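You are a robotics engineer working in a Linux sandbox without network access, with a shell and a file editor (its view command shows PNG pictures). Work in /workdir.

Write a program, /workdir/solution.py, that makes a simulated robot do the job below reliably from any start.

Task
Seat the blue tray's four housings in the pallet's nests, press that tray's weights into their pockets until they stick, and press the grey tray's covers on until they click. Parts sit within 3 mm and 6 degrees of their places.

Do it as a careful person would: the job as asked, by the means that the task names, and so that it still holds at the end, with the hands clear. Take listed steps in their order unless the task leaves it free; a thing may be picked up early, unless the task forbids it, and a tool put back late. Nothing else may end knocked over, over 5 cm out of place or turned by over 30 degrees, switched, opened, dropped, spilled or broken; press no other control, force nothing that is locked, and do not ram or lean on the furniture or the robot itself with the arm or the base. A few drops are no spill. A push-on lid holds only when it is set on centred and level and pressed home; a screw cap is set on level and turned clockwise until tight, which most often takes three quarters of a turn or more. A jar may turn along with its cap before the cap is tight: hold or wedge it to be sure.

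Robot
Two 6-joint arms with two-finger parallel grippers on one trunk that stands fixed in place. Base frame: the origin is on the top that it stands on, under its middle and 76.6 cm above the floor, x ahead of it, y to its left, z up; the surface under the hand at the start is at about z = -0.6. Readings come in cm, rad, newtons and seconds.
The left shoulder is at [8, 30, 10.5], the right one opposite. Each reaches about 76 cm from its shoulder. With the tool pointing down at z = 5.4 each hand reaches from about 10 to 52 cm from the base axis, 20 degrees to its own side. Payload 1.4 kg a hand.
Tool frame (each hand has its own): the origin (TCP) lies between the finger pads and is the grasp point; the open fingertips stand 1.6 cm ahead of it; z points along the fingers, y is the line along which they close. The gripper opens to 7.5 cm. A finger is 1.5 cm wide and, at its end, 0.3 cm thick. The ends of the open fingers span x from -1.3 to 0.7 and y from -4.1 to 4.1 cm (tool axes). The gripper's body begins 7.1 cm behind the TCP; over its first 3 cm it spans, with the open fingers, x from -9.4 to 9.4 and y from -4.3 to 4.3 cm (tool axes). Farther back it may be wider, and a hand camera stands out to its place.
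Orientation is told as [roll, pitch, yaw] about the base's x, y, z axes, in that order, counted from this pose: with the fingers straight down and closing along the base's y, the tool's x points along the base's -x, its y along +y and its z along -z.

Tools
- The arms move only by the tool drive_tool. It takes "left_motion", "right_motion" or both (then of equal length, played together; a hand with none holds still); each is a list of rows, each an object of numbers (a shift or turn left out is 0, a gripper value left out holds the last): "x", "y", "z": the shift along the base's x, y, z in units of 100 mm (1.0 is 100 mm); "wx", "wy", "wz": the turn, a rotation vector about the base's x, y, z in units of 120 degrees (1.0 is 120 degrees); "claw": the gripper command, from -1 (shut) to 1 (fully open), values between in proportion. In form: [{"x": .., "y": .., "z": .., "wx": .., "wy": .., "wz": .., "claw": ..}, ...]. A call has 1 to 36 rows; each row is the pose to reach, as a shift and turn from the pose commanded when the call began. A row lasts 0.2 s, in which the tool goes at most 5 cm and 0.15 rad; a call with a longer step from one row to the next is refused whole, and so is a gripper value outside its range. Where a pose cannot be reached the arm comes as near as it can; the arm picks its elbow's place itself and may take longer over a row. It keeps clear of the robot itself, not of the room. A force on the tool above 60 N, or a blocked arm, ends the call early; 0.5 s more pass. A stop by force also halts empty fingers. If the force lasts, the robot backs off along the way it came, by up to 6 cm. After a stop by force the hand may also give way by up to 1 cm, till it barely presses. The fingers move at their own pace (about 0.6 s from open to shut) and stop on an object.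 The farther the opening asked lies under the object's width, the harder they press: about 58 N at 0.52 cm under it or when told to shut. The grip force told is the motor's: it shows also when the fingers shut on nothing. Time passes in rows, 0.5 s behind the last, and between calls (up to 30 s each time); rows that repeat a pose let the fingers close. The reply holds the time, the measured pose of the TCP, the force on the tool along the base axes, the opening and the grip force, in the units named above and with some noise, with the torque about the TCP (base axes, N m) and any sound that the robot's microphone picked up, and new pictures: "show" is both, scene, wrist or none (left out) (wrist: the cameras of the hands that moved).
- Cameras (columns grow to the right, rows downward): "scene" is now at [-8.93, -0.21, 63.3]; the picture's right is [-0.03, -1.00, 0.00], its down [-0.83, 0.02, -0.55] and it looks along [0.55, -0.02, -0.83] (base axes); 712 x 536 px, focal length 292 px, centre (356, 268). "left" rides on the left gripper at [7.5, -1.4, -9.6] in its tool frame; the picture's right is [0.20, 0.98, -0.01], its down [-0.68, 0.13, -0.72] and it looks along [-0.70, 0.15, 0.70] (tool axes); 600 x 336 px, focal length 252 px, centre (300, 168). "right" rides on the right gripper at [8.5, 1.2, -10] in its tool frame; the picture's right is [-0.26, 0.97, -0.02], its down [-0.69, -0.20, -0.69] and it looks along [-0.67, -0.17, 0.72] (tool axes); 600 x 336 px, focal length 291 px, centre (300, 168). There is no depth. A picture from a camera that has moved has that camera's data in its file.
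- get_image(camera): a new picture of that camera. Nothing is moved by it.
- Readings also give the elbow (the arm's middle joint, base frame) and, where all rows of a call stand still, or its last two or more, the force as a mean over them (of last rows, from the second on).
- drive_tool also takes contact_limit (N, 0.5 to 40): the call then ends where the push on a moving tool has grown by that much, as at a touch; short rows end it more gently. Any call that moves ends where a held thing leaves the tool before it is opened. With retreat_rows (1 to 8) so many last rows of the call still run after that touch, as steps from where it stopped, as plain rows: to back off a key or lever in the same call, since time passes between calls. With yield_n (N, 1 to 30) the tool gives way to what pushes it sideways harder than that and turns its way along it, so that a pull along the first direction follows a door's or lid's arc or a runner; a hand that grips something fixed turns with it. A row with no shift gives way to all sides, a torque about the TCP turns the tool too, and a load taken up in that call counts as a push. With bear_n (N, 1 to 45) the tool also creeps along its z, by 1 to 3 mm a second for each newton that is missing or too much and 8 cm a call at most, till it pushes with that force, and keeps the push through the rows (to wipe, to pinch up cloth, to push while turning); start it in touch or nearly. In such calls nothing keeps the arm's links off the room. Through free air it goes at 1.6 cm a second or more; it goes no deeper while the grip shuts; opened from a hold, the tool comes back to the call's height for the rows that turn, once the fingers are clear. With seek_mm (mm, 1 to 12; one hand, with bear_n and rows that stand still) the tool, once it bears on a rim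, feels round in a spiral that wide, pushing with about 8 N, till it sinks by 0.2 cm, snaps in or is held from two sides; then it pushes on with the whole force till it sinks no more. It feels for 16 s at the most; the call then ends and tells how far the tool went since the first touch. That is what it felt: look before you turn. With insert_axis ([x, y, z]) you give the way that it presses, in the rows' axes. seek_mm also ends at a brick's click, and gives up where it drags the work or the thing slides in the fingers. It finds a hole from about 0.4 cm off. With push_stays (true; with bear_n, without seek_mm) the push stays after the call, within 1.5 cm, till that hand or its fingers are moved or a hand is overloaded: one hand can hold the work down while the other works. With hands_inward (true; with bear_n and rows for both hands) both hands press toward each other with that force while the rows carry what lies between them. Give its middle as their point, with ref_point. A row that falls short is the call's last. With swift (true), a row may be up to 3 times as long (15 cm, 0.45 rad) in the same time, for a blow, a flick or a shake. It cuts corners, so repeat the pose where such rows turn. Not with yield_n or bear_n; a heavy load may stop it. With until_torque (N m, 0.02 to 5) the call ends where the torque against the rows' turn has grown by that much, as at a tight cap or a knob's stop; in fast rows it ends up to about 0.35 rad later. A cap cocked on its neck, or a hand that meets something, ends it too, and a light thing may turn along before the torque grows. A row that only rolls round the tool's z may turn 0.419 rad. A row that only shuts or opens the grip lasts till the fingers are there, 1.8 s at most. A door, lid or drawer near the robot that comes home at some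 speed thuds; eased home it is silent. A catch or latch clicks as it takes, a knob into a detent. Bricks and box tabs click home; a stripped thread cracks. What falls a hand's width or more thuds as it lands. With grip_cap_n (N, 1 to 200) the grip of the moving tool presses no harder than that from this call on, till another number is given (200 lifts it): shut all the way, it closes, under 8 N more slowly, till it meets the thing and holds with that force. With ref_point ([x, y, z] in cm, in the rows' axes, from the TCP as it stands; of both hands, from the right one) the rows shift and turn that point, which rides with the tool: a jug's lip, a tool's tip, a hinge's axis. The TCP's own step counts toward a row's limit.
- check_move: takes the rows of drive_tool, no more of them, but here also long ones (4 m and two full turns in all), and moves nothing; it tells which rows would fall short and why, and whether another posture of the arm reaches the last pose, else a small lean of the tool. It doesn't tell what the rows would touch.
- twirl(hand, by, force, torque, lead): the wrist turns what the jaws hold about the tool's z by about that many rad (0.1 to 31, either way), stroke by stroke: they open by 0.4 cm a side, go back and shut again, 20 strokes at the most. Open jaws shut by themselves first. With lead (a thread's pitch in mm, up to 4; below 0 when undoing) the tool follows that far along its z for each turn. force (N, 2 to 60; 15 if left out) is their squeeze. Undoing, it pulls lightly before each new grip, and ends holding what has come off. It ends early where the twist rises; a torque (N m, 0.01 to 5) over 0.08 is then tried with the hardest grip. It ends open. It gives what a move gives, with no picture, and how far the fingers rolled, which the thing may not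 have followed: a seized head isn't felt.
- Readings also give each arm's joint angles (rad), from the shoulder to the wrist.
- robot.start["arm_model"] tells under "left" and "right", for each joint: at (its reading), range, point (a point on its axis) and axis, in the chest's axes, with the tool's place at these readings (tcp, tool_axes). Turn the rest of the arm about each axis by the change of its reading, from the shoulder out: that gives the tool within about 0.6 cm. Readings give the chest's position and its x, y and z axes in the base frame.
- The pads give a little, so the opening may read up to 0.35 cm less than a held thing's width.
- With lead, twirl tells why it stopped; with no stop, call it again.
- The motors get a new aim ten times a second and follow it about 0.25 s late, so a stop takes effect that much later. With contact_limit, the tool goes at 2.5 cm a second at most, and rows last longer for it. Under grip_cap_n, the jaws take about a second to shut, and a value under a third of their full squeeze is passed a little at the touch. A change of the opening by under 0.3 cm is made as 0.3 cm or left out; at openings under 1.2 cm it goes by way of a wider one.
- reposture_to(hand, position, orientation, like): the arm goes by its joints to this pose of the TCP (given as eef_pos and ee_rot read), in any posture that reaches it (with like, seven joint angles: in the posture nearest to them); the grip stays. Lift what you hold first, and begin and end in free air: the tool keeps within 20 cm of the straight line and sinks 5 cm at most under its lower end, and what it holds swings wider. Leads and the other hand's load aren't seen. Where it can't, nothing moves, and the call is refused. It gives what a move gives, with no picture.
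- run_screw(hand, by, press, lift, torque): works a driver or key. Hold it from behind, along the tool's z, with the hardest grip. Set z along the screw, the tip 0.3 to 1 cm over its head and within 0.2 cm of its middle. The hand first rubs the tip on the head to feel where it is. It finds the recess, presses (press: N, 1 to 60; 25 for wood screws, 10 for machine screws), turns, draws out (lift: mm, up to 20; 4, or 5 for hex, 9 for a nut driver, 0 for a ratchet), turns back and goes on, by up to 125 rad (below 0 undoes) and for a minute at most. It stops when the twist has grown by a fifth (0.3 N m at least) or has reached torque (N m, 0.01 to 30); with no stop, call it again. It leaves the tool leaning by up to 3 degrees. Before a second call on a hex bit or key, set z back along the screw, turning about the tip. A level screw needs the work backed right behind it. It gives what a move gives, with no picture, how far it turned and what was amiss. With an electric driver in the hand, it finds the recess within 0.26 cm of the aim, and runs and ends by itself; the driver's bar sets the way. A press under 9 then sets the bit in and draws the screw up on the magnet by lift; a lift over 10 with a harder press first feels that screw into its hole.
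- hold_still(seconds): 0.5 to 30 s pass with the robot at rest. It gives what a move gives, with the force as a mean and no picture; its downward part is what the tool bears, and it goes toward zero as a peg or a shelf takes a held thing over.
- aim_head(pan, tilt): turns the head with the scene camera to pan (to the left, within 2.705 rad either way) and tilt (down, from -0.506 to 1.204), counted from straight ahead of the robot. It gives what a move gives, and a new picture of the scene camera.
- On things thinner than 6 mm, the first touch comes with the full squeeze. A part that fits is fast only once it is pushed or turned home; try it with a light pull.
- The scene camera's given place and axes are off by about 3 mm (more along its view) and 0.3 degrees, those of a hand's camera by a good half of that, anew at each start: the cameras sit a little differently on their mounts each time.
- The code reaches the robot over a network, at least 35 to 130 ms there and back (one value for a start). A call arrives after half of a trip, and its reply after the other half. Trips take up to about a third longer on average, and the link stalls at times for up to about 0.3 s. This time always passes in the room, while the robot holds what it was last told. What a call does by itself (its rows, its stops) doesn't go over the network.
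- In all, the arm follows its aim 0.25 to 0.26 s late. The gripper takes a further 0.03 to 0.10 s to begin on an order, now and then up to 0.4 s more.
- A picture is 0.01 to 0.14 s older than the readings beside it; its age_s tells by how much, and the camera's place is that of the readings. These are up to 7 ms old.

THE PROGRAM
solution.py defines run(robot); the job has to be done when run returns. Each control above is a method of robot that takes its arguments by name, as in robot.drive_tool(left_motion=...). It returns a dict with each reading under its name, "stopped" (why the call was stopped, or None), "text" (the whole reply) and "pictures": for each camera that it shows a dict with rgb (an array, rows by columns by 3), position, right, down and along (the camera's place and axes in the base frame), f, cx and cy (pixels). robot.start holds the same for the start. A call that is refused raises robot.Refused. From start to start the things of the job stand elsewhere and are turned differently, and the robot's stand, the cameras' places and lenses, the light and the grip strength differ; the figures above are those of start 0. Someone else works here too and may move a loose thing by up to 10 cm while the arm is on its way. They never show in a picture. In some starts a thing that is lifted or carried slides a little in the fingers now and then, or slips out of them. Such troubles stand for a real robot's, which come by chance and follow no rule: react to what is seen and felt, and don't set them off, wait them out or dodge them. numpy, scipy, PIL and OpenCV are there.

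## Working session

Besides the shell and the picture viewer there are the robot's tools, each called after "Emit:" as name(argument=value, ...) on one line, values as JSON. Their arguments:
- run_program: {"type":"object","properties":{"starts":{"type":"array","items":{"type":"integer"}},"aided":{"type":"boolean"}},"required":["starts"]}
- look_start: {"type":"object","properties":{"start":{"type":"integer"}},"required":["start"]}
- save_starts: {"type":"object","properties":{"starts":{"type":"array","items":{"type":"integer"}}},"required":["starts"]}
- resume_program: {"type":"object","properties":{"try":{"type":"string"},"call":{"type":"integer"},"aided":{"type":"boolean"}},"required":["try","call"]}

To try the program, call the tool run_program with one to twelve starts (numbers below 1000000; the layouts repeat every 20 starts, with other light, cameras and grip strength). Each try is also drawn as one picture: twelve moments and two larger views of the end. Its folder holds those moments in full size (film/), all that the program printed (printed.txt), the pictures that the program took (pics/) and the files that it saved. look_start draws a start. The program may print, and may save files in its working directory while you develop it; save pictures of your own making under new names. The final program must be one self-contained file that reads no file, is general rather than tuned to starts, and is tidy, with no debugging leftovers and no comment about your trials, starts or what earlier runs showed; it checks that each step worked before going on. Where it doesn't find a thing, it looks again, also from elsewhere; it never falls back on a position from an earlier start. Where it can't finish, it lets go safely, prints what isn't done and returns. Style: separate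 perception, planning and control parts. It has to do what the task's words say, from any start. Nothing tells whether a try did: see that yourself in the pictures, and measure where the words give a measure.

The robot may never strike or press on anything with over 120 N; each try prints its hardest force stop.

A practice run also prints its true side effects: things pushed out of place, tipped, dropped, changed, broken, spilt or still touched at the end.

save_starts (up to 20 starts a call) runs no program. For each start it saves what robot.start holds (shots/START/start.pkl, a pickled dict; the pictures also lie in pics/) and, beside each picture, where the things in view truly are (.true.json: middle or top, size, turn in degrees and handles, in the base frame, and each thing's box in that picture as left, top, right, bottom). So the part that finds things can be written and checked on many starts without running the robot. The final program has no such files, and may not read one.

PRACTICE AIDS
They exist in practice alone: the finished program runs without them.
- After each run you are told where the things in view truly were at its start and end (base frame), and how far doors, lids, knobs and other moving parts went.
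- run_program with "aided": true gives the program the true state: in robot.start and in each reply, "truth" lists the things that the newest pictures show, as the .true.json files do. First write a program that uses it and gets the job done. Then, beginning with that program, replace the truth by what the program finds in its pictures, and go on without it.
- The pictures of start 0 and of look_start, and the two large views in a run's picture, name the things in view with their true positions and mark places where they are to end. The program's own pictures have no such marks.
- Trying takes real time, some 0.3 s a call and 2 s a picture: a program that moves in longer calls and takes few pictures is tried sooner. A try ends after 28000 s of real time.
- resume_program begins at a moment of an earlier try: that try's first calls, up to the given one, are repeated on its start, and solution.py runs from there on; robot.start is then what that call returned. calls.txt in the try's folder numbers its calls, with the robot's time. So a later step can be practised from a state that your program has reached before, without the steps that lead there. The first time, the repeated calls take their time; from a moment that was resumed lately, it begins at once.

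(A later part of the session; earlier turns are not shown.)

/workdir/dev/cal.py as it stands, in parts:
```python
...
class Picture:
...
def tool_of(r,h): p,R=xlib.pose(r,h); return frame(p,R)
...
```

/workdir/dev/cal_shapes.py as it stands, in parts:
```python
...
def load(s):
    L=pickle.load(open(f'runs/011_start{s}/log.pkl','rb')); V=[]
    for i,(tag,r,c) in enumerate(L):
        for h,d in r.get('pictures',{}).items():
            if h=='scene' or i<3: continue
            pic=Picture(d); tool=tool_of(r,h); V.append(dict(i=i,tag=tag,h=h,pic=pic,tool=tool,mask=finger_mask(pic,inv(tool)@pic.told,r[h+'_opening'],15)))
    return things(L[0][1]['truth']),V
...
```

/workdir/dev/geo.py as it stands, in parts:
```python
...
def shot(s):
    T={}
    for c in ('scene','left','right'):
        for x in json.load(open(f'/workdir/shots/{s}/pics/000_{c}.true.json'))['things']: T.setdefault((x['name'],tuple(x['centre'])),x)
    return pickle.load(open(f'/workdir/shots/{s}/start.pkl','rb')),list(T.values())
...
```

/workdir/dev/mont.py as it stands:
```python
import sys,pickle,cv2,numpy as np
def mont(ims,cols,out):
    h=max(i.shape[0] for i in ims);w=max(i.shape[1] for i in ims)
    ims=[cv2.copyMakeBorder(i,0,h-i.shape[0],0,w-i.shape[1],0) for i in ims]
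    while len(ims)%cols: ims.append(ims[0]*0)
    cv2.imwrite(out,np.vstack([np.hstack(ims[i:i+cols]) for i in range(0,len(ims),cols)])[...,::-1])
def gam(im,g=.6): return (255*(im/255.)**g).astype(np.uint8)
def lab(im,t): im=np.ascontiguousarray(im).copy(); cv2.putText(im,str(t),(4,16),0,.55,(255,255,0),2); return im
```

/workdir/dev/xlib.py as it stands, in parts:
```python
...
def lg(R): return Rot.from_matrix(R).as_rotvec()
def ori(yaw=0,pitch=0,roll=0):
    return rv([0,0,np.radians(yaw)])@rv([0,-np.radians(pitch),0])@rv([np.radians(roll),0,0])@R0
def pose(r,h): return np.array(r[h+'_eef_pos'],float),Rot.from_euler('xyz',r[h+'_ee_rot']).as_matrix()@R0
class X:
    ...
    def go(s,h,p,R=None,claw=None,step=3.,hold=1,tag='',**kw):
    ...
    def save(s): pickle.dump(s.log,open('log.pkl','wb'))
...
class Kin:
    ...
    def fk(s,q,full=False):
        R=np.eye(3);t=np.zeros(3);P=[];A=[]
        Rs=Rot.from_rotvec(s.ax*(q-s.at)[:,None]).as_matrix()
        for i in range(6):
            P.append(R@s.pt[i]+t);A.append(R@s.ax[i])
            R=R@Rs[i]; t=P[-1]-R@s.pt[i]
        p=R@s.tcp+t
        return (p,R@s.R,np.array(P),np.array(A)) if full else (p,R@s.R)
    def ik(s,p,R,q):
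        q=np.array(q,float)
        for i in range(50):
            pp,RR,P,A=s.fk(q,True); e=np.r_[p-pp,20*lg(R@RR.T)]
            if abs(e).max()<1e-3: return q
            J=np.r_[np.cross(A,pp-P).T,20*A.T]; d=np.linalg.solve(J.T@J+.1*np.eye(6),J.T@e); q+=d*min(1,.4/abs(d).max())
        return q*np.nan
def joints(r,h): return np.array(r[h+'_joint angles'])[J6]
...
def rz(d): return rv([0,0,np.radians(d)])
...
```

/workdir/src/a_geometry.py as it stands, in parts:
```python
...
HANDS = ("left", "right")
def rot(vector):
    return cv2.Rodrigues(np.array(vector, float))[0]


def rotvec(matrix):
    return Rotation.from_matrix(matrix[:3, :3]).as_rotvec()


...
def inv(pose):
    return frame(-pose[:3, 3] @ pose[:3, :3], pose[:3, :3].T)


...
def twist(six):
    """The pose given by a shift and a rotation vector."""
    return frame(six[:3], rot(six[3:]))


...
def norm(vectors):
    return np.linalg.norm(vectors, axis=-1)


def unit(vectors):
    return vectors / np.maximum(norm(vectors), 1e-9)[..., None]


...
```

View /workdir/v/a.png

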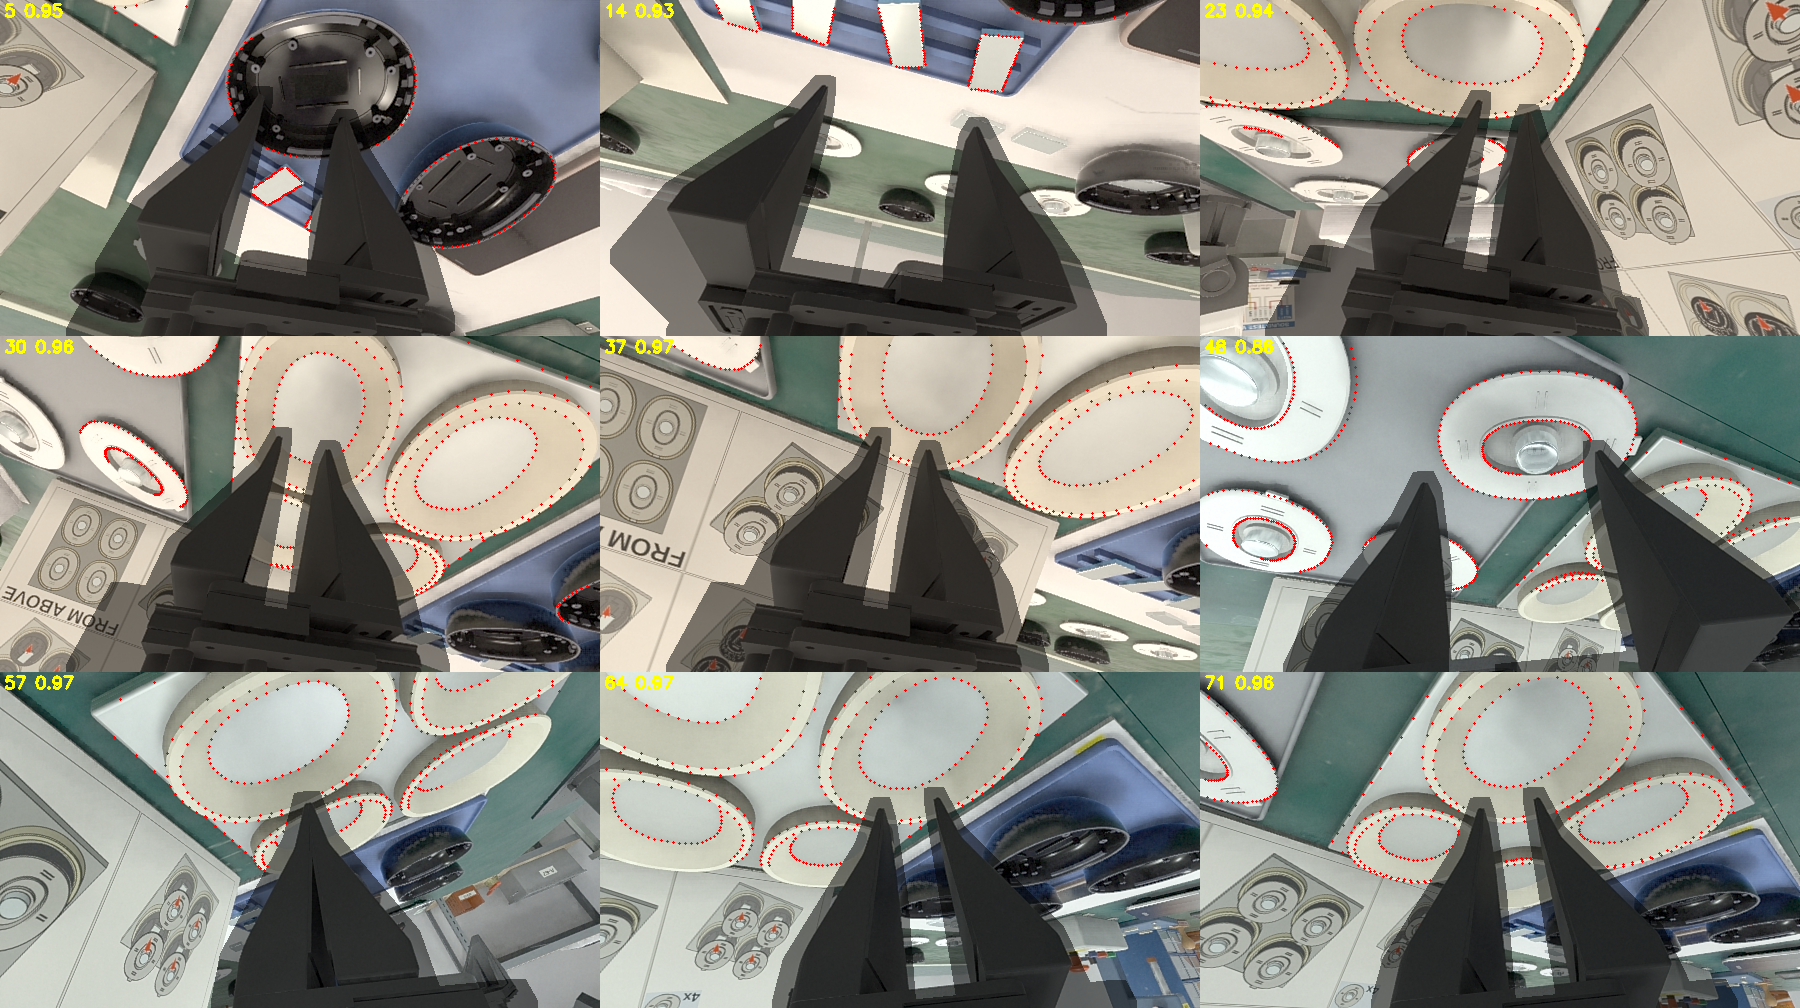

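```bash
cd /workdir; cat > dev/cal_arm.py <<'E'
exec(open('/workdir/dev/cal.py').read())
M=pickle.load(open('dev/finger.pkl','rb'))[1]; out={}
for s in (1,7,10,14):
    L=pickle.load(open(f'runs/011_start{s}/log.pkl','rb')); C=iter(pickle.load(open(f'dev/ba{s}.pkl','rb'))[1])
    for i,(tag,r,c) in enumerate(L):
        for h,d in r.get('pictures',{}).items():
            if h=='scene' or i<3: continue
            cam,H=next(C); K=xlib.Kin(L[0][1],h); tool=tool_of(r,h); told=Picture(d).told; true=cam@twist(M[s,h])@inv(told)@tool
            q=K.ik(tool[:3,3],tool[:3,:3],xlib.joints(r,h)); qt=K.ik(true[:3,3],true[:3,:3],q); p=tool_of(L[i-1][1],h); qp=K.ik(p[:3,3],p[:3,:3],xlib.joints(L[i-1][1],h))
            pp,RR,P,A=K.fk(q,True)
            Cq=np.linalg.inv(H); Jc=np.r_[cam[:3,:3].T@np.cross(A,cam[:3,3]-P).T,cam[:3,:3].T@A.T]; Ji=np.linalg.inv(Jc)
            out.setdefault((s,h),[]).append(dict(tag=tag,q=q,dq=qt-q,mv=q-qp,sd=np.sqrt(np.diag(Ji@Cq@Ji.T)),tool=tool,true=true,P=P,A=A,cam=cam,H=H,told=told))
pickle.dump(out,open('dev/arm.pkl','wb'))
np.set_printoptions(precision=1)
for k,V in out.items():
    g=lambda n:np.array([v[n] for v in V]); dq=g('dq')*1e3; print(k,'mean',np.median(dq,0),'sd',dq.std(0),'meas',np.median(g('sd'),0)*1e3)
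    R=[]
    for j in range(6):
        A=np.c_[np.ones(len(V)),np.tanh(g('mv')[:,j]/.005),g('q')[:,j]-g('q')[:,j].mean()]; w=1/np.hypot(g('sd')[:,j]*1e3,1); c=np.linalg.lstsq(A*w[:,None],dq[:,j]*w,rcond=None)[0]; R.append([c[1],c[2],1.48*np.median(abs(dq[:,j]-A@c))])
    R=np.array(R).T; print('    play',R[0],'gain',R[1],'res',R[2])
E
python3 dev/cal_arm.py
```

```text
(1, 'left') mean [-10.8 -22.7  31.2 -23.7 -30.   36.7] sd [ 7.2  5.8 11.5 10.3  5.9  6.5] meas [0.9 2.  2.9 2.7 1.6 1.1]
    play [-1.2 -1.5 -0.3  2.5 -0.7 -1.7] gain [ 19.2   7.1 -15.5 -42.7 -11.2   1.1] res [2.  2.5 3.9 5.2 4.8 3.7]
(1, 'right') mean [  8.5  -8.3  17.2 -24.6  -2.   -5.5] sd [8.4 8.9 4.2 4.8 6.  9.4] meas [0.8 1.5 2.2 1.9 1.4 1.1]
    play [-2.1 -2.9 -1.1  0.3  0.5 -2.6] gain [ 20.6  33.1   4.7 -16.3  -5.    5.9] res [1.9 3.8 3.1 2.9 5.7 3.5]
(7, 'left') mean [   9.6   26.7  -32.8   31.    11.6 -120. ] sd [ 2.6  7.6 14.2 10.   7.4  4.2] meas [0.7 1.9 2.7 2.3 1.4 1.2]
    play [-1.4 -0.3  0.  -0.  -1.  -2. ] gain [ -0.1   8.2  20.6  -7.1 -21.5  -1.5] res [2.9 5.4 7.8 7.2 8.1 2.2]
(7, 'right') mean [-22.7  41.  -48.6  81.8   9.4 -44.9] sd [ 7.6 14.  30.7 17.5  4.   8.9] meas [0.7 1.6 2.8 2.5 1.5 0.9]
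    play [-3.   3.3  3.7  1.2 -0.5 -0.3] gain [-15.9   5.2  31.3  34.6 -12.8   0.2] res [ 3.2  9.4 17.6  9.8  2.5  4.9]
(10, 'left') mean [ 1.2 -1.7 16.   1.1 18.  47.7] sd [5.1 3.2 6.  3.6 6.6 4.6] meas [0.8 1.8 3.3 2.9 1.6 1.1]
    play [-1.2 -1.2 -0.1 -1.4 -0.9  0.5] gain [ 10.4   2.4 -16.8 -15.7  -7.9  -3.2] res [2.5 3.5 3.8 2.3 6.6 3.5]
(10, 'right') mean [ -1.4 -16.   23.4 -24.2 -24.5  -1.9] sd [10.3  4.2  6.   8.3  7.  10.7] meas [0.6 1.2 1.5 1.2 0.9 0.9]
    play [-2.4 -1.3  0.7  0.5  3.  -4.7] gain [ 28.4  10.6 -18.2 -38.3 -38.8  10.9] res [1.7 1.9 1.9 2.8 4.8 6.6]
(14, 'left') mean [-47.   73.3 -61.4 104.5 -19.1 -15.5] sd [31.5 19.2 47.1 33.7  8.  28.7] meas [0.8 1.6 2.3 1.8 1.4 1. ]
    play [-0.7 -1.7 -0.5 -0.1 -5.1  1. ] gain [-61.3  46.6 103.6  28.5  18.4   0.1] res [ 4.7 11.6 12.4 22.1  8.5 29.1]
(14, 'right') mean [ 21.9 -20.6  25.6 -31.   20.4  74.9] sd [15.6 10.1  8.   8.7 10.6 14.9] meas [0.6 1.1 1.6 1.5 1.1 1. ]
    play [-2.  -3.6 -2.7  0.8 -1.4 -4.9] gain [ 29.6  34.3  -1.6 -34.   -2.7   5.4] res [1.8 7.5 6.8 6.7 2.3 3.7]
```

```bash
cd /workdir; cat > dev/cal_arm2.py <<'E'
exec(open('/workdir/dev/cal.py').read())
from scipy.optimize import minimize
out=pickle.load(open('dev/arm.pkl','rb'))
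def feats(v):
    p=v['tool'][:3,3]; R=v['tool'][:3,:3]; P,A=v['P'],v['A']; J=np.r_[np.cross(A,p-P).T,A.T]; I=np.eye(3); Z=np.zeros((3,3))
    Rh=rot(rotvec(v['true']@inv(v['tool']))/2)@R
    g=np.cross(A,(P[4]*.6+p*.4)-P)[:,2]/30
    return dict(joint=J,basep=np.r_[I,Z],baser=np.r_[np.cross(I,p-P[0]).T,I],toolp=np.r_[Rh,Z],toolr=np.r_[Z,Rh],gain=J*(v['q']-[0,.43,1.27,1.43,1.56,0]),flex=J*g,play=J*np.tanh(v['mv']/.005),
      cos=J*(np.cos(v['q']-[0,.43,1.27,1.43,1.56,0])-1),link=np.r_[np.c_[unit(P[2]-P[1]),unit(P[3]-P[2])],np.zeros((3,2))]),J
D={}
for k,V in out.items():
    V=[v for v in V if v['sd'].max()<.008]
    F=[feats(v) for v in V]; y=np.array([np.r_[v['true'][:3,3]-v['tool'][:3,3],rotvec(v['true']@inv(v['tool']))] for v in V]); D[k]=(F,y)
w=np.array([1,1,1,20,20,20])/.1
SG=dict(joint=.04,basep=1,baser=.03,toolp=1,toolr=.03,gain=.02,flex=.02,play=.003,cos=.02,link=.3)
np.set_printoptions(precision=2)
for use in ('joint play','joint play basep','joint play toolp','joint play toolp toolr','joint play basep baser','joint play basep toolp','joint play basep flex','joint play basep gain','joint play toolp flex','joint play toolp gain','joint play basep toolp toolr baser',' '.join(SG)):
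    res=[];CC=[]
    for k,(F,y) in D.items():
        A=np.vstack([np.hstack([f[n]*SG[n] for n in use.split()])*w[:,None] for f,J in F]); b=(y*w).ravel(); ww=np.ones(len(b))
        for _ in range(4):
            c=np.linalg.solve(A.T@(A*ww[:,None])+np.eye(A.shape[1]),A.T@(b*ww)); r=(b-A@c).reshape(-1,6); ww=np.repeat(1/(1+(r**2).mean(1)/4),6)
        res.append(np.sqrt(np.median((r**2).mean(1)))); CC.append(c*np.concatenate([[SG[n]*(1 if SG[n]>.1 else 100)]*F[0][0][n].shape[1] for n in use.split()]))
    print(use.ljust(30),np.array(res))
    if use==sys.argv[-1]: print(np.array(CC))
E
python3 dev/cal_arm2.py 'joint play basep toolp'
```

```text
joint play                     [1.08 0.95 1.01 0.99 1.08 1.08 3.67 0.94]
joint play basep               [0.67 0.73 0.81 0.59 0.99 0.74 0.95 0.6 ]
joint play toolp               [0.86 0.85 0.96 1.07 0.98 0.92 3.84 0.75]
joint play toolp toolr         [0.84 0.87 0.93 1.07 0.94 0.9  3.83 0.69]
joint play basep baser         [0.46 0.45 0.59 0.5  0.51 0.47 0.86 0.48]
joint play basep toolp         [0.63 0.69 0.83 0.56 0.89 0.66 0.99 0.53]
[[ -0.77   0.39   1.1   -2.74  -3.2    3.92  -0.07  -0.02   0.    -0.09  -0.11  -0.01  -0.41   0.47   0.17  -0.03   0.    -0.17]
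 [ -0.26   1.23   1.54  -4.53  -0.39  -1.83  -0.17  -0.08   0.04  -0.18  -0.05  -0.    -0.66  -0.08   0.6   -0.03   0.02  -0.14]
 [  0.47   1.03   0.14   1.04   1.08 -12.4   -0.13  -0.02   0.07  -0.19  -0.19  -0.14   0.26  -0.35   0.14  -0.09  -0.02  -0.19]
 [ -0.07   1.3   -1.16   7.16   1.28  -2.18  -0.15  -0.17   0.05  -0.09  -0.21  -0.07   1.32  -0.    -0.24   0.02   0.01  -0.23]
 [  0.29   1.91  -0.15  -0.25   1.72   4.88  -0.17  -0.14  -0.06   0.02  -0.07  -0.    -0.09   0.38   0.06  -0.02  -0.08  -0.31]
 [ -0.68   1.41   1.02  -4.44  -2.67  -0.93  -0.22  -0.1    0.02   0.01  -0.07   0.03  -0.66  -0.3    0.39   0.     0.03  -0.36]
 [ -0.42  -0.09  -2.54  13.4   -1.22   2.49  -0.22  -0.1   -0.04  -0.1    0.    -0.06   2.34   0.11  -1.74  -0.06   0.03  -0.69]
 [  0.03   1.19   0.25  -4.65   1.76   5.14  -0.23  -0.1    0.08   0.    -0.09  -0.05  -1.13  -0.16   0.27   0.    -0.01  -0.33]]
joint play basep flex          [0.56 0.61 0.73 0.53 0.69 0.68 0.89 0.54]
joint play basep gain          [0.58 0.67 0.68 0.55 0.78 0.57 1.01 0.5 ]
joint play toolp flex          [0.79 0.95 0.79 0.81 0.8  0.73 3.55 0.68]
joint play toolp gain          [0.66 0.85 0.8  1.01 0.76 0.73 2.79 0.67]
joint play basep toolp toolr baser [0.41 0.42 0.54 0.49 0.43 0.4  0.86 0.36]
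joint basep baser toolp toolr gain flex play cos link [0.33 0.31 0.47 0.36 0.35 0.26 0.66 0.28]
```

```bash
cd /workdir; sed -i "s/for use in (.*/for use in ('joint play basep baser toolp','joint play basep baser toolp flex','joint play basep baser toolp gain','joint play basep baser toolp toolr flex','joint basep baser toolp flex'):/" dev/cal_arm2.py; python3 dev/cal_arm2.py 'joint play basep baser toolp flex'
```

```text
joint play basep baser toolp   [0.4  0.44 0.57 0.51 0.48 0.44 0.96 0.4 ]
joint play basep baser toolp flex [0.37 0.42 0.51 0.47 0.4  0.32 0.79 0.41]
[[ -0.66   1.92   0.4   -3.22  -4.14   3.81  -0.09  -0.04   0.01   0.02  -0.13  -0.01  -0.42   0.54   0.36   0.1   -1.49   0.37  -0.02   0.    -0.07   0.     0.04  -0.63  -2.01  -2.41  -0.17]
 [ -0.43   1.35  -0.35  -2.96  -1.51  -2.28  -0.16  -0.04   0.03  -0.15  -0.2   -0.06  -0.55  -0.05   0.28  -0.11  -1.61  -0.24   0.03   0.04   0.02   0.    -0.26  -0.83  -1.9   -1.88  -0.06]
 [  0.14   3.62  -0.2   -0.26   0.4  -12.55  -0.13  -0.09   0.01  -0.08  -0.26  -0.16   0.25  -0.32   0.55  -0.37  -1.89  -0.08  -0.07  -0.03  -0.05   0.     0.31  -0.91  -2.71  -1.04   0.04]
 [ -0.05   2.23  -1.18   6.82   0.84  -2.02  -0.16  -0.11   0.05  -0.06  -0.27  -0.07   1.36  -0.04  -0.08   0.46  -1.02  -0.03   0.03   0.01  -0.01   0.     0.02   0.03  -2.85  -0.91  -0.15]
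 [  0.21   1.35  -0.11   0.02   0.48   5.24  -0.15  -0.1   -0.04  -0.07  -0.19  -0.07   0.16   0.39  -0.01  -0.14  -1.93  -0.12  -0.07  -0.01  -0.03   0.    -0.46  -0.33  -2.24  -0.78  -0.08]
 [ -0.76   2.47  -1.35  -2.92  -3.82  -1.49  -0.2   -0.01   0.08   0.03  -0.22  -0.01  -0.59  -0.27   0.27  -0.23  -1.93  -0.43   0.01   0.03  -0.04   0.    -0.07  -1.21  -2.5   -1.68  -0.02]
 [ -0.32  -2.49  -2.45  14.25  -1.7    2.5   -0.19  -0.11  -0.05   0.02  -0.12  -0.05   2.46   0.12  -1.87   0.11  -0.76   0.18  -0.04   0.01  -0.31   0.    -1.68   1.08  -6.59  -2.93  -0.65]
 [ -0.08   1.11  -0.23  -3.86   0.8    5.08  -0.23  -0.04   0.06  -0.03  -0.12  -0.05  -0.99  -0.2    0.04  -0.19  -1.17  -0.04   0.01   0.    -0.28   0.    -0.27   0.13  -1.81   0.28   0.03]]
joint play basep baser toolp gain [0.38 0.41 0.47 0.44 0.39 0.31 0.87 0.37]
joint play basep baser toolp toolr flex [0.36 0.36 0.51 0.46 0.38 0.32 0.67 0.35]
joint basep baser toolp flex   [0.42 0.55 0.64 0.63 0.58 0.46 0.91 0.61]
```

```bash
cd /workdir; cat > /tmp/a.py <<'E'
exec(open('/workdir/dev/cal.py').read())
np.set_printoptions(precision=1)
def series(f,h):
    L=pickle.load(open(f,'rb')); K=xlib.Kin(L[0][1],h); Q=[];C=[];Tg=[]
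    for tag,r,c in L:
        if h+'_eef_pos' not in r: continue
        t=tool_of(r,h); q=K.ik(t[:3,3],t[:3,:3],xlib.joints(r,h)); qc=K.ik(*c[h],q)
        if C and abs(qc-C[-1]).max()<1e-4: continue
        Q.append(q);C.append(qc);Tg.append(tag)
    return np.array(Q)*1e3,np.array(C)*1e3,Tg
for s in (1,7,10,14):
  for h in HANDS:
    Q,C,_=series(f'runs/011_start{s}/log.pkl',h); mv=np.diff(Q,axis=0); lag=(C-Q)[1:]; o=[]
    for j in range(6):
        a=lag[mv[:,j]>3,j]; b=lag[mv[:,j]<-3,j]; o.append([(np.median(a)+np.median(b))/2,(np.median(a)-np.median(b))/2,1.48*np.median(abs(np.r_[a-np.median(a),b-np.median(b)]))])
    o=np.array(o).T; print(s,h,'mid',o[0],'band',o[1],'sd',o[2])
Q,C,Tg=series('runs/008_start0/log.pkl','left')
for i in range(3,min(len(Q),34)): print(Tg[i],'dc',C[i]-C[i-1],'dq',Q[i]-Q[i-1],'lag',C[i]-Q[i])
E
python3 /tmp/a.py; grep -n "def run" -A25 dev/e4.py | head -50
```

```text
1 left mid [ 0.7  1.5 -4.3  2.6  0.   0.8] band [1.2 3.5 1.5 4.7 5.5 7.5] sd [1.7 2.4 4.8 6.6 3.7 2.2]
1 right mid [ 0.1  0.  -1.   2.   0.1 -1.5] band [ 0.6  3.7  1.8  6.2  8.8 11.3] sd [1.5 2.7 6.2 3.  1.9 3.4]
7 left mid [ 0.6 -1.4  2.  -0.4  0.6 -0.3] band [ 0.5  4.1  1.8  7.8  7.1 10.3] sd [1.8 3.7 8.5 7.5 3.9 3. ]
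7 right mid [-1.   1.  -2.6  1.2  0.1  1.2] band [0.2 3.2 1.  6.4 7.7 9.8] sd [2.2 3.8 6.9 6.6 2.8 4.3]
10 left mid [ 0.3 -0.8 -0.9  1.  -0.5  0.6] band [0.5 3.7 2.4 5.9 8.2 8.1] sd [1.1 2.9 6.6 5.8 2.  2.7]
10 right mid [ 1.6  0.3 -1.   0.7  0.   2.2] band [ 0.8  3.5  0.6  5.8  7.1 11.1] sd [2.7 3.3 5.9 6.8 2.9 4.7]
14 left mid [ 0.6 -2.3  2.4 -1.1  1.9  0.8] band [ 1.   4.3  2.2  3.3  4.7 12.2] sd [1.3 4.3 7.2 8.1 4.1 3.6]
14 right mid [-1.1  0.4 -3.1  1.3 -1.  -0.4] band [1.1 4.2 3.3 7.  5.4 9.5] sd [2.4 3.4 3.2 3.  5.4 2.8]
1:def run(robot):
2-    x=X(robot)
3-    try:
4-        h='left'
5-        W=np.array([46.8,18.8,1.0]); N=np.array([23.0,3.78,.6])
6-        x.go(h,W+7*Z,ori(3,10),claw=3.8)
7-        settle(x,h,W+[-.05,-.2,1.8])
8-        r=x.go(h,x.cmd[h][0],claw=0,hold=4,show='wrist'); near(r,'ballast weight',W);say(r)
9-        r=x.go(h,W+7*Z)
10-        r=x.go(h,N+8*Z,ori(7.5,10))
11-        settle(x,h,N+4.7*Z); w=near(x.pic(h),'ballast weight',N)
12-        c=N+(N-w['centre'])*[1,1,0]
13-        settle(x,h,c+4.4*Z); w=near(x.pic(h),'ballast weight',N)
14-        for i in range(12):
15-            e=(c-pose(x.last,h)[0])*[1,1,0]
16-            r=x.go(h,x.cmd[h][0]+.6*e-.2*Z,hold=2,show='wrist'); near(r,'ballast weight',N);near(r,'speaker housing',N);say(r)
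17-            if r[h+'_contact_force'][2]>7 or r['stopped']: break
18-        r=x.go(h,x.cmd[h][0],claw=3,hold=3,show='wrist'); near(r,'ballast weight',N);say(r)
19-        r=x.go(h,c+6*Z,ori(7),show='wrist'); near(r,'ballast weight',N)
20-        r=x.go(h,c+6*Z,claw=0,hold=3)
21-        settle(x,h,c+4.5*Z)
22-        for i in range(9):
23-            e=(c-pose(x.last,h)[0])*[1,1,0]
24-            r=x.go(h,x.cmd[h][0]+.6*e-.4*Z,hold=2,show='wrist'); near(r,'ballast weight',N);near(r,'speaker housing',N);say(r)
25-            if r[h+'_contact_force'][2]>40 or r['stopped']: break
26-        r=robot.hold_still(seconds=3); say(r)
```

```bash
cd /workdir; cat > dev/e7.py <<'E'
def run(robot):
    sys.stdout=open('out.txt','w',buffering=1); x=X(robot); h='left'; K=Kin(robot.start,h); rng=np.random.default_rng(1); res={}
    def path(poses):
        p0,Ra=x.cmd[h]; rows=[dict(zip(('x','y','z','wx','wy','wz'),map(float,[*(p-p0)/10,*lg(R@Ra.T)/np.radians(120)]))) for p,R in poses]
        x.last=robot.drive_tool(left_motion=rows); x.cmd[h]=poses[-1]; x.log.append((mode,dict(x.last),dict(x.cmd)))
    band=np.array([1,3.5,2,6,7,9])*1e-3
    for trial in range(6):
      P=np.array([rng.uniform(24,36),rng.uniform(0,25),8]); R=ori(rng.uniform(-60,10),rng.uniform(0,10))
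      for mode in 'ABCDEFG':
        x.go(h,P+[*rng.uniform(-3,3,2),3],R); x.go(h,P,R,step=1.5); E=[]
        for i in range(8):
            pp,RR=pose(x.last,h); e=P-pp; E.append(np.r_[e,lg(R@RR.T)]); c,Rc=x.cmd[h]
            if i==7: break
            if mode=='A': path([(c+e,Rc)]*2)
            if mode=='B': g=1 if i==0 else .5; path([(c+g*e*k/3,Rc) for k in(1,2,3)])
            if mode=='C': g=0 if i==0 else 1 if i==1 else .7; path([(c+g*e+Z*d,Rc) for d in(.4,.8,.8,.6,.4,.3,.2,.1,0)])
            if mode=='D':
                q=K.ik(pp,RR,joints(x.last,h)); qc=K.ik(c,Rc,q); qt=K.ik(P,R,q); d=qt-q; lag=qc-q
                qc=np.where((lag*np.sign(d)<.5*band)&(abs(d)>.3*band),qt+np.sign(d)*.5*band,qc+d*.8); path([K.fk(qc)]*2)
            if mode=='E':
                g=0 if i==0 else .8; qc=K.ik(c+g*e,Rc,joints(x.last,h)); path([K.fk(qc+(band+.002)*a) for a in np.repeat([2.5,-2.1,1.8,-1.5,1.25,-1,.8,-.6,.4,0],2)])
            if mode=='F':
                q=K.ik(pp,RR,joints(x.last,h)); qc=K.ik(c,Rc,q); _,_,PP,A=K.fk(q,True); J=np.cross(A,pp-PP).T
                qc[:3]+=np.linalg.solve(J[:,:3],e*[1,1,1 if i<2 else .3])*(1 if i==0 else .8); path([K.fk(qc)]*2)
            if mode=='G': path([(c+e*[.8,.8,0]-.1*Z,Rc)]*2)
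        res.setdefault(mode,[]).append(E)
    x.save(); pickle.dump(res,open('res.pkl','wb'))
E
cat dev/xlib.py dev/e7.py > solution.py
```

```text
(no output)
```

Emit:
run_program(starts=[7,14], aided=true)

```text
start 7: the program ran to its end; ended at 609 s after 378 calls; force stops 0; side effects: none; picture: runs/012_start7/film.png
truly, at the start (base frame, cm): nest pallet middle [34.1, 5.3, 0.9], turned -93.0 degrees; speaker housing middle [31.5, 24.8, 2.2], turned 1.0 degrees; speaker housing middle [29.9, 37.8, 2.2], turned -5.0 degrees; speaker housing middle [43.6, 24.2, 2.2], turned -51.0 degrees; speaker housing middle [44.3, 36.8, 2.2], turned -171.0 degrees; ballast weight middle [53.3, 21.2, 1.4], turned -7.0 degrees; housing cover middle [39.0, -14.8, 0.9], turned 43.0 degrees; ballast weight middle [53.2, 26.0, 1.4], turned 163.0 degrees; housing cover middle [37.6, -26.5, 0.9], turned 164.0 degrees; ballast weight middle [53.9, 31.2, 1.4], turned -167.0 degrees; housing cover middle [23.9, -10.9, 1.0], turned 110.0 degrees; ballast weight middle [54.6, 36.7, 1.4], turned 8.0 degrees; housing cover middle [24.0, -25.0, 0.9], turned 161.0 degrees; housing tray middle [40.6, 30.1, 0.6], turned 85.0 degrees; steel weight middle [31.7, -39.9, 1.2], turned -11.0 degrees; work board middle [46.6, 39.9, -0.2], turned -95.0 degrees
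truly, at the end (base frame, cm): nest pallet middle [34.1, 5.3, 0.9], turned -93.0 degrees; speaker housing middle [31.5, 24.8, 2.2], turned 1.0 degrees; speaker housing middle [29.9, 37.8, 2.2], turned -5.0 degrees; speaker housing middle [43.6, 24.2, 2.2], turned -51.0 degrees; speaker housing middle [44.3, 36.8, 2.2], turned -171.0 degrees; ballast weight middle [53.3, 21.2, 1.4], turned -7.0 degrees; housing cover middle [39.0, -14.8, 0.9], turned 43.0 degrees; ballast weight middle [53.2, 26.0, 1.4], turned 163.0 degrees; housing cover middle [37.6, -26.5, 0.9], turned 164.0 degrees; ballast weight middle [53.9, 31.2, 1.4], turned -167.0 degrees; housing cover middle [23.9, -10.9, 1.0], turned 110.0 degrees; ballast weight middle [54.6, 36.7, 1.4], turned 8.0 degrees; housing cover middle [24.0, -25.0, 0.9], turned 161.0 degrees; steel weight middle [31.7, -39.9, 1.2], turned -11.0 degrees; cover tray middle [31.4, -20.3, 0.0], turned -95.0 degrees; steel weight middle [39.0, -44.5, 1.6], turned -130.0 degrees

start 14: the program ran to its end; ended at 627 s after 378 calls; force stops 0; side effects: none; picture: runs/012_start14/film.png
truly, at the start (base frame, cm): nest pallet middle [33.1, 4.2, 1.1], turned -96.0 degrees; speaker housing middle [30.8, 27.5, 2.4], turned -7.0 degrees; speaker housing middle [29.9, 38.3, 2.4], turned 77.0 degrees; speaker housing middle [43.0, 25.7, 2.4], turned 168.0 degrees; speaker housing middle [43.9, 38.1, 2.4], turned 20.0 degrees; ballast weight middle [53.1, 21.6, 1.6], turned 152.0 degrees; housing cover middle [39.2, -14.0, 1.1], turned 157.0 degrees; ballast weight middle [53.4, 27.6, 1.6], turned 173.0 degrees; housing cover middle [37.1, -25.3, 1.1], turned -130.0 degrees; ballast weight middle [54.0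, 32.3, 1.6], turned 163.0 degrees; housing cover middle [21.5, -12.4, 1.2], turned -6.0 degrees; ballast weight middle [54.8, 37.7, 1.6], turned 174.0 degrees; housing cover middle [25.9, -22.6, 1.1], turned 84.0 degrees; housing tray middle [41.1, 31.2, 0.8], turned 84.0 degrees; steel weight middle [30.9, -38.7, 1.4], turned -12.0 degrees; work board middle [47.3, 40.8, 0.0], turned -96.0 degrees
truly, at the end (base frame, cm): nest pallet middle [33.1, 4.2, 1.1], turned -96.0 degrees; speaker housing middle [30.8, 27.5, 2.4], turned -7.0 degrees; speaker housing middle [29.9, 38.3, 2.4], turned 77.0 degrees; speaker housing middle [43.0, 25.7, 2.4], turned 168.0 degrees; speaker housing middle [43.9, 38.1, 2.4], turned 20.0 degrees; ballast weight middle [53.1, 21.6, 1.6], turned 152.0 degrees; housing cover middle [39.2, -14.0, 1.1], turned 157.0 degrees; ballast weight middle [53.4, 27.6, 1.6], turned 173.0 degrees; housing cover middle [37.1, -25.3, 1.1], turned -130.0 degrees; ballast weight middle [54.0, 32.3, 1.6], turned 163.0 degrees; housing cover middle [21.5, -12.4, 1.2], turned -6.0 degrees; ballast weight middle [54.8, 37.7, 1.6], turned 174.0 degrees; housing cover middle [25.9, -22.6, 1.1], turned 84.0 degrees; steel weight middle [30.9, -38.7, 1.4], turned -12.0 degrees; steel weight middle [38.1, -43.4, 1.8], turned -131.0 degrees; steel weight middle [35.9, -43.2, 1.4], turned -82.0 degrees
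```

```bash
cd /workdir; python3 - <<'E'
import pickle,glob,numpy as np
np.set_printoptions(precision=2,suppress=True,linewidth=200)
for f in sorted(glob.glob('runs/*/res.pkl')):
    print(f)
    for m,E in pickle.load(open(f,'rb')).items():
        E=np.array(E); d=np.linalg.norm(E[:,:,:2],axis=2)*10; print(m,np.sqrt((d**2).mean(0)),'best',d.min(1).max().round(2),'z',(E[:,-3:,2].std()*10).round(2),'rot',np.degrees(np.sqrt((E[:,-3:,3:]**2).mean((0,1)))))
E
```

```text
runs/012_start14/res.pkl
A [1.39 0.76 0.92 0.87 0.98 0.87 0.89 0.51] best 0.53 z 0.64 rot [0.16 0.35 0.38]
B [1.75 1.33 1.18 0.67 0.51 0.43 0.46 0.54] best 0.51 z 0.35 rot [0.19 0.22 0.37]
C [1.48 1.02 0.84 0.92 0.55 0.68 0.49 0.86] best 0.34 z 0.62 rot [0.19 0.2  0.36]
D [1.75 0.66 1.13 1.09 0.89 1.2  1.31 1.01] best 0.57 z 0.88 rot [0.17 0.19 0.15]
E [1.88 1.2  1.2  1.   0.85 0.4  1.09 1.05] best 0.45 z 0.72 rot [0.09 0.13 0.12]
F [1.44 0.91 0.67 0.67 0.73 0.5  0.29 0.24] best 0.43 z 0.27 rot [0.15 0.22 0.38]
G [1.38 0.53 0.85 0.52 0.7  0.5  0.43 0.44] best 0.36 z 1.19 rot [0.16 0.17 0.36]
runs/012_start7/res.pkl
A [2.23 1.1  0.82 0.41 0.67 0.87 1.09 1.11] best 0.39 z 0.55 rot [0.31 0.27 0.34]
B [1.94 0.67 1.32 0.85 0.69 0.64 0.88 1.13] best 0.49 z 0.44 rot [0.32 0.28 0.35]
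C [2.25 1.7  0.96 0.82 1.01 0.82 0.88 0.66] best 0.38 z 0.97 rot [0.34 0.28 0.3 ]
D [2.08 0.64 0.53 0.69 2.1  1.35 1.02 1.93] best 0.39 z 0.89 rot [0.22 0.23 0.14]
E [2.62 1.74 1.75 1.36 1.21 0.75 1.54 1.02] best 0.54 z 0.52 rot [0.14 0.14 0.15]
F [1.93 1.36 0.76 0.6  1.04 0.91 0.5  0.66] best 0.52 z 0.65 rot [0.33 0.33 0.44]
G [1.17 0.53 0.46 0.72 0.6  0.49 0.73 0.84] best 0.36 z 1.15 rot [0.21 0.19 0.3 ]
```

```bash
cd /workdir; cat > /tmp/a.py <<'E'
import sys; sys.path.insert(0,'/workdir/dev')
from geo import *
ims=[]
for f,want in (('009',6),('007',6)):
    L=pickle.load(open(f'runs/{f}_start0/log.pkl','rb')); A=[]; op={}
    for i,(tag,r,c) in enumerate(L):
        for h in('left','right'): op[h]=r.get(h+'_opening',op.get(h))
        for k,p in r.get('pictures',{}).items():
            if k!='scene' and op[k]<3.2: A.append(lab(cv2.resize(gam(p['rgb'],.7)[:230,130:470],None,fx=1.4,fy=1.4),f'{i} {k} {op[k]}'))
    ims+=[A[j] for j in (np.linspace(0,len(A)-1,want).astype(int) if f=='007' else [0,1,3,6,8,10])]
mont(ims,4,'v/a.png')
D={}
for s in range(40):
    T=shot(s)[1]; p=[t for t in T if t['name']=='nest pallet'][0]; R=rz(p['yaw']+90)
    for t in T: D.setdefault(t['name'],[]).append(np.r_[R.T@(np.array(t['centre'])-[*p['centre'][:2],p['foot_top_z'][0]]),t['size'],(t['yaw']-p['yaw']+180)%360-180])
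np.set_printoptions(precision=1)
for k,v in D.items():
    v=np.array(v)
    if abs(v[:,:2].mean(0)).max()<75: print(k,len(v),v.mean(0),v.std(0)[[0,1,3,6]])
E
python3 /tmp/a.py
```

```text
Traceback (most recent call last):
  File "/tmp/a.py", line 15, in <module>
    for t in T: D.setdefault(t['name'],[]).append(np.r_[R.T@(np.array(t['centre'])-[*p['centre'][:2],p['foot_top_z'][0]]),t['size'],(t['yaw']-p['yaw']+180)%360-180])
                                                                                                                          ~^^^^^^^^
KeyError: 'size'
```

View /workdir/v/a.png

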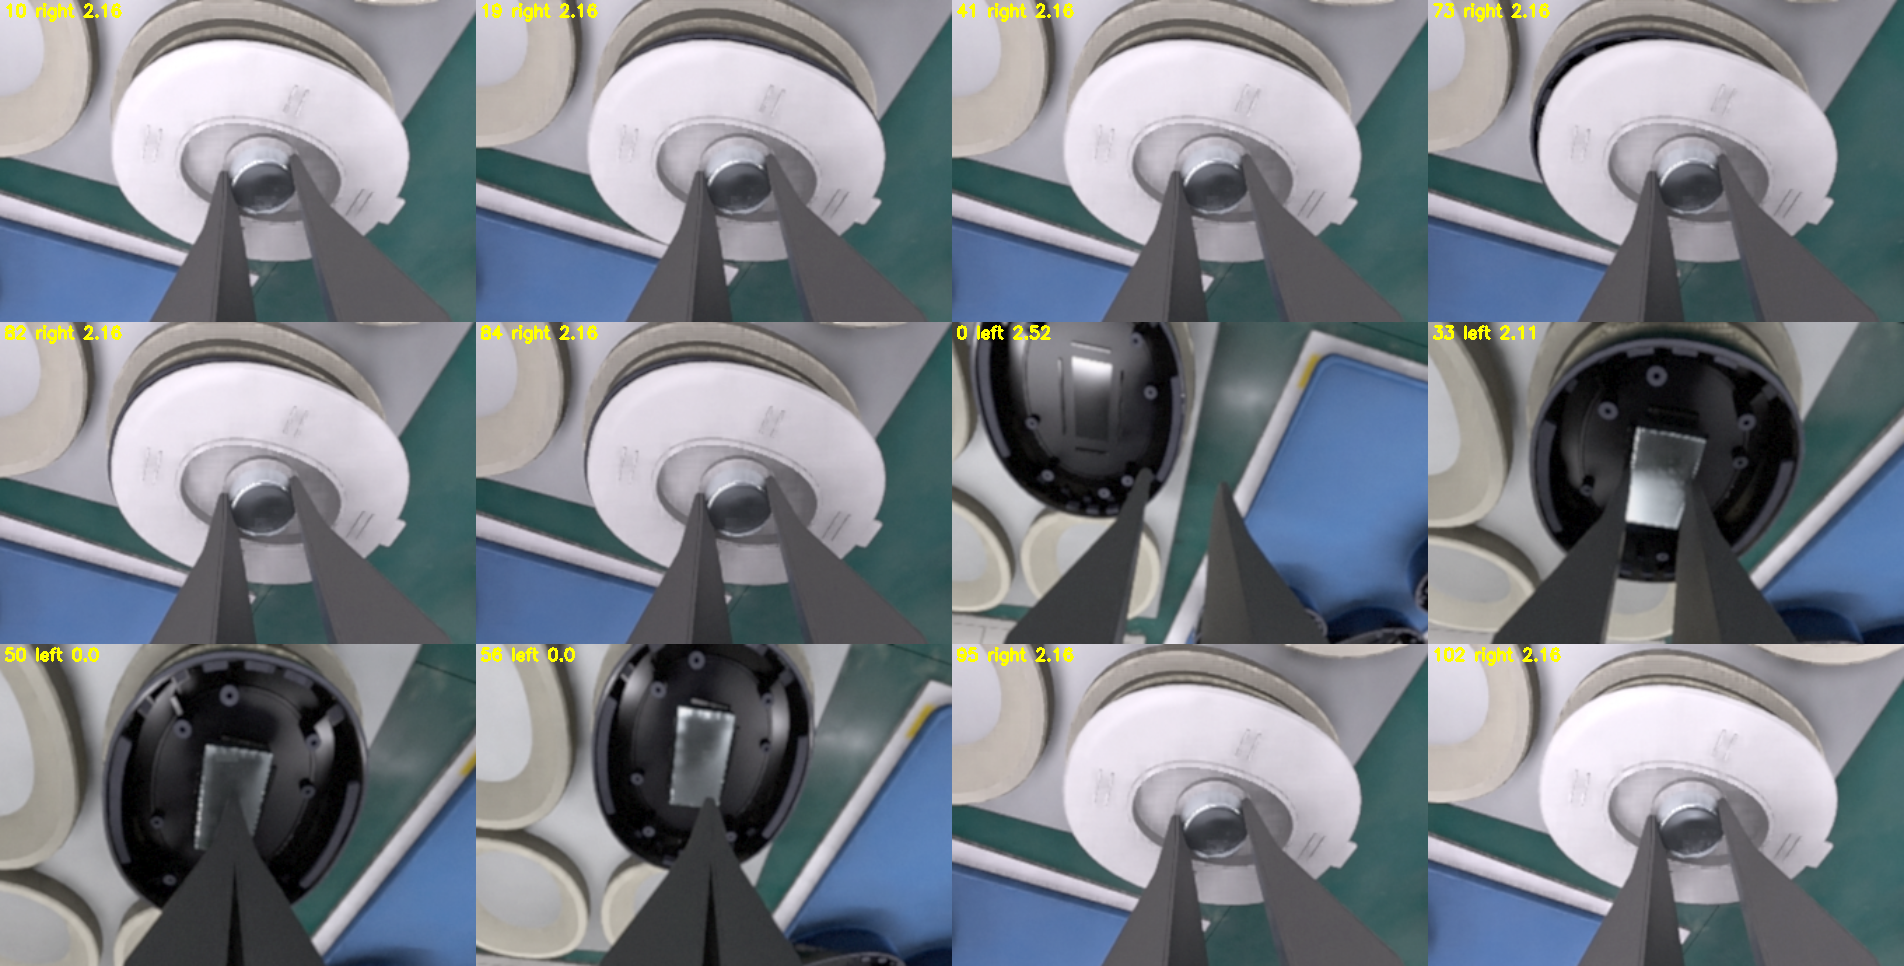

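```bash
cd /workdir; cat > /tmp/a.py <<'E'
import sys; sys.path.insert(0,'/workdir/dev')
from geo import *
D={};ims=[]
for s in range(40):
    st,T=shot(s); p=[t for t in T if t['name']=='nest pallet'][0]; R=rz(p['yaw']+90)
    for t in T:
        if 'size' in t and 'yaw' in t: D.setdefault(t['name'],[]).append(np.r_[R.T@(np.array(t['centre'])-[*p['centre'][:2],p['foot_top_z'][0]]),t['size'],(t['yaw']-p['yaw']+180)%360-180])
    if s in(3,10,19,2,8,16): ims.append(lab(st['pictures']['scene']['rgb'][20:440,56:656],s))
np.set_printoptions(precision=1)
for k,v in D.items():
    v=np.array(v)
    if abs(v[:,:2].mean(0)).max()<75: print(k,len(v),v.mean(0),v.std(0)[[0,1,3,6]],v.min(0)[[0,1,6]],v.max(0)[[0,1,6]])
mont(ims,3,'v/a.png')
E
python3 /tmp/a.py
```

```text
nest pallet 40 [ 0.   0.   1.3 21.  25.   2.6  0. ] [0. 0. 0. 0.] [0. 0. 0.] [0. 0. 0.]
speaker housing 160 [ 2.3 26.7  2.6 10.6  8.5  3.6 12.1] [  6.9   5.9   0.  104.5] [ -10.3   18.4 -180. ] [ 13.4  34.9 173. ]
ballast weight 158 [ 18.6  25.8   1.8   4.4   2.2   0.5 -15. ] [ 1.9  6.   0.  90.7] [  15.    15.8 -118. ] [ 23.   37.4 110. ]
housing cover 159 [ -0.3 -24.4   1.3  11.    8.5   1.8 -16.8] [ 6.8  5.8  0.  98.7] [ -11.   -32.3 -180. ] [ 10.8 -16.7 157. ]
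housing tray 32 [ 5.3 26.3  1.  22.  33.   1.2 43.6] [  1.7   0.9   0.  171.8] [   2.5   25.1 -180. ] [  8.6  28.5 179. ]
work board 31 [11.2 36.3  0.2 47.4 44.1  0.4 -2.2] [2.5 1.1 0.  2.5] [ 6.1 34.6 -7. ] [15.6 38.6  1. ]
cover tray 16 [ -0.5 -24.6   0.5  22.   27.    0.9  -1.2] [1.9 0.6 0.  4.1] [ -2.5 -25.4  -6. ] [  3.6 -23.7   7. ]
mobile phone 12 [10.2 42.6  0.9  7.6 15.6  1.  -2.2] [3.3 1.1 0.  3. ] [ 5.6 41.3 -6. ] [13.9 44.2  2. ]
steel weight 27 [  3.  -45.8   1.7   4.4   2.2   0.5  39.6] [ 4.   2.   0.  50.1] [ -2.5 -48.6 -38. ] [  9.7 -42.9  87. ]
leaflet 4 [ 25.1 -11.4  13.3  42.   19.3  26.5  -4. ] [0.5 1.7 0.  2. ] [ 24.5 -13.1  -6. ] [25.6 -9.7 -2. ]
```

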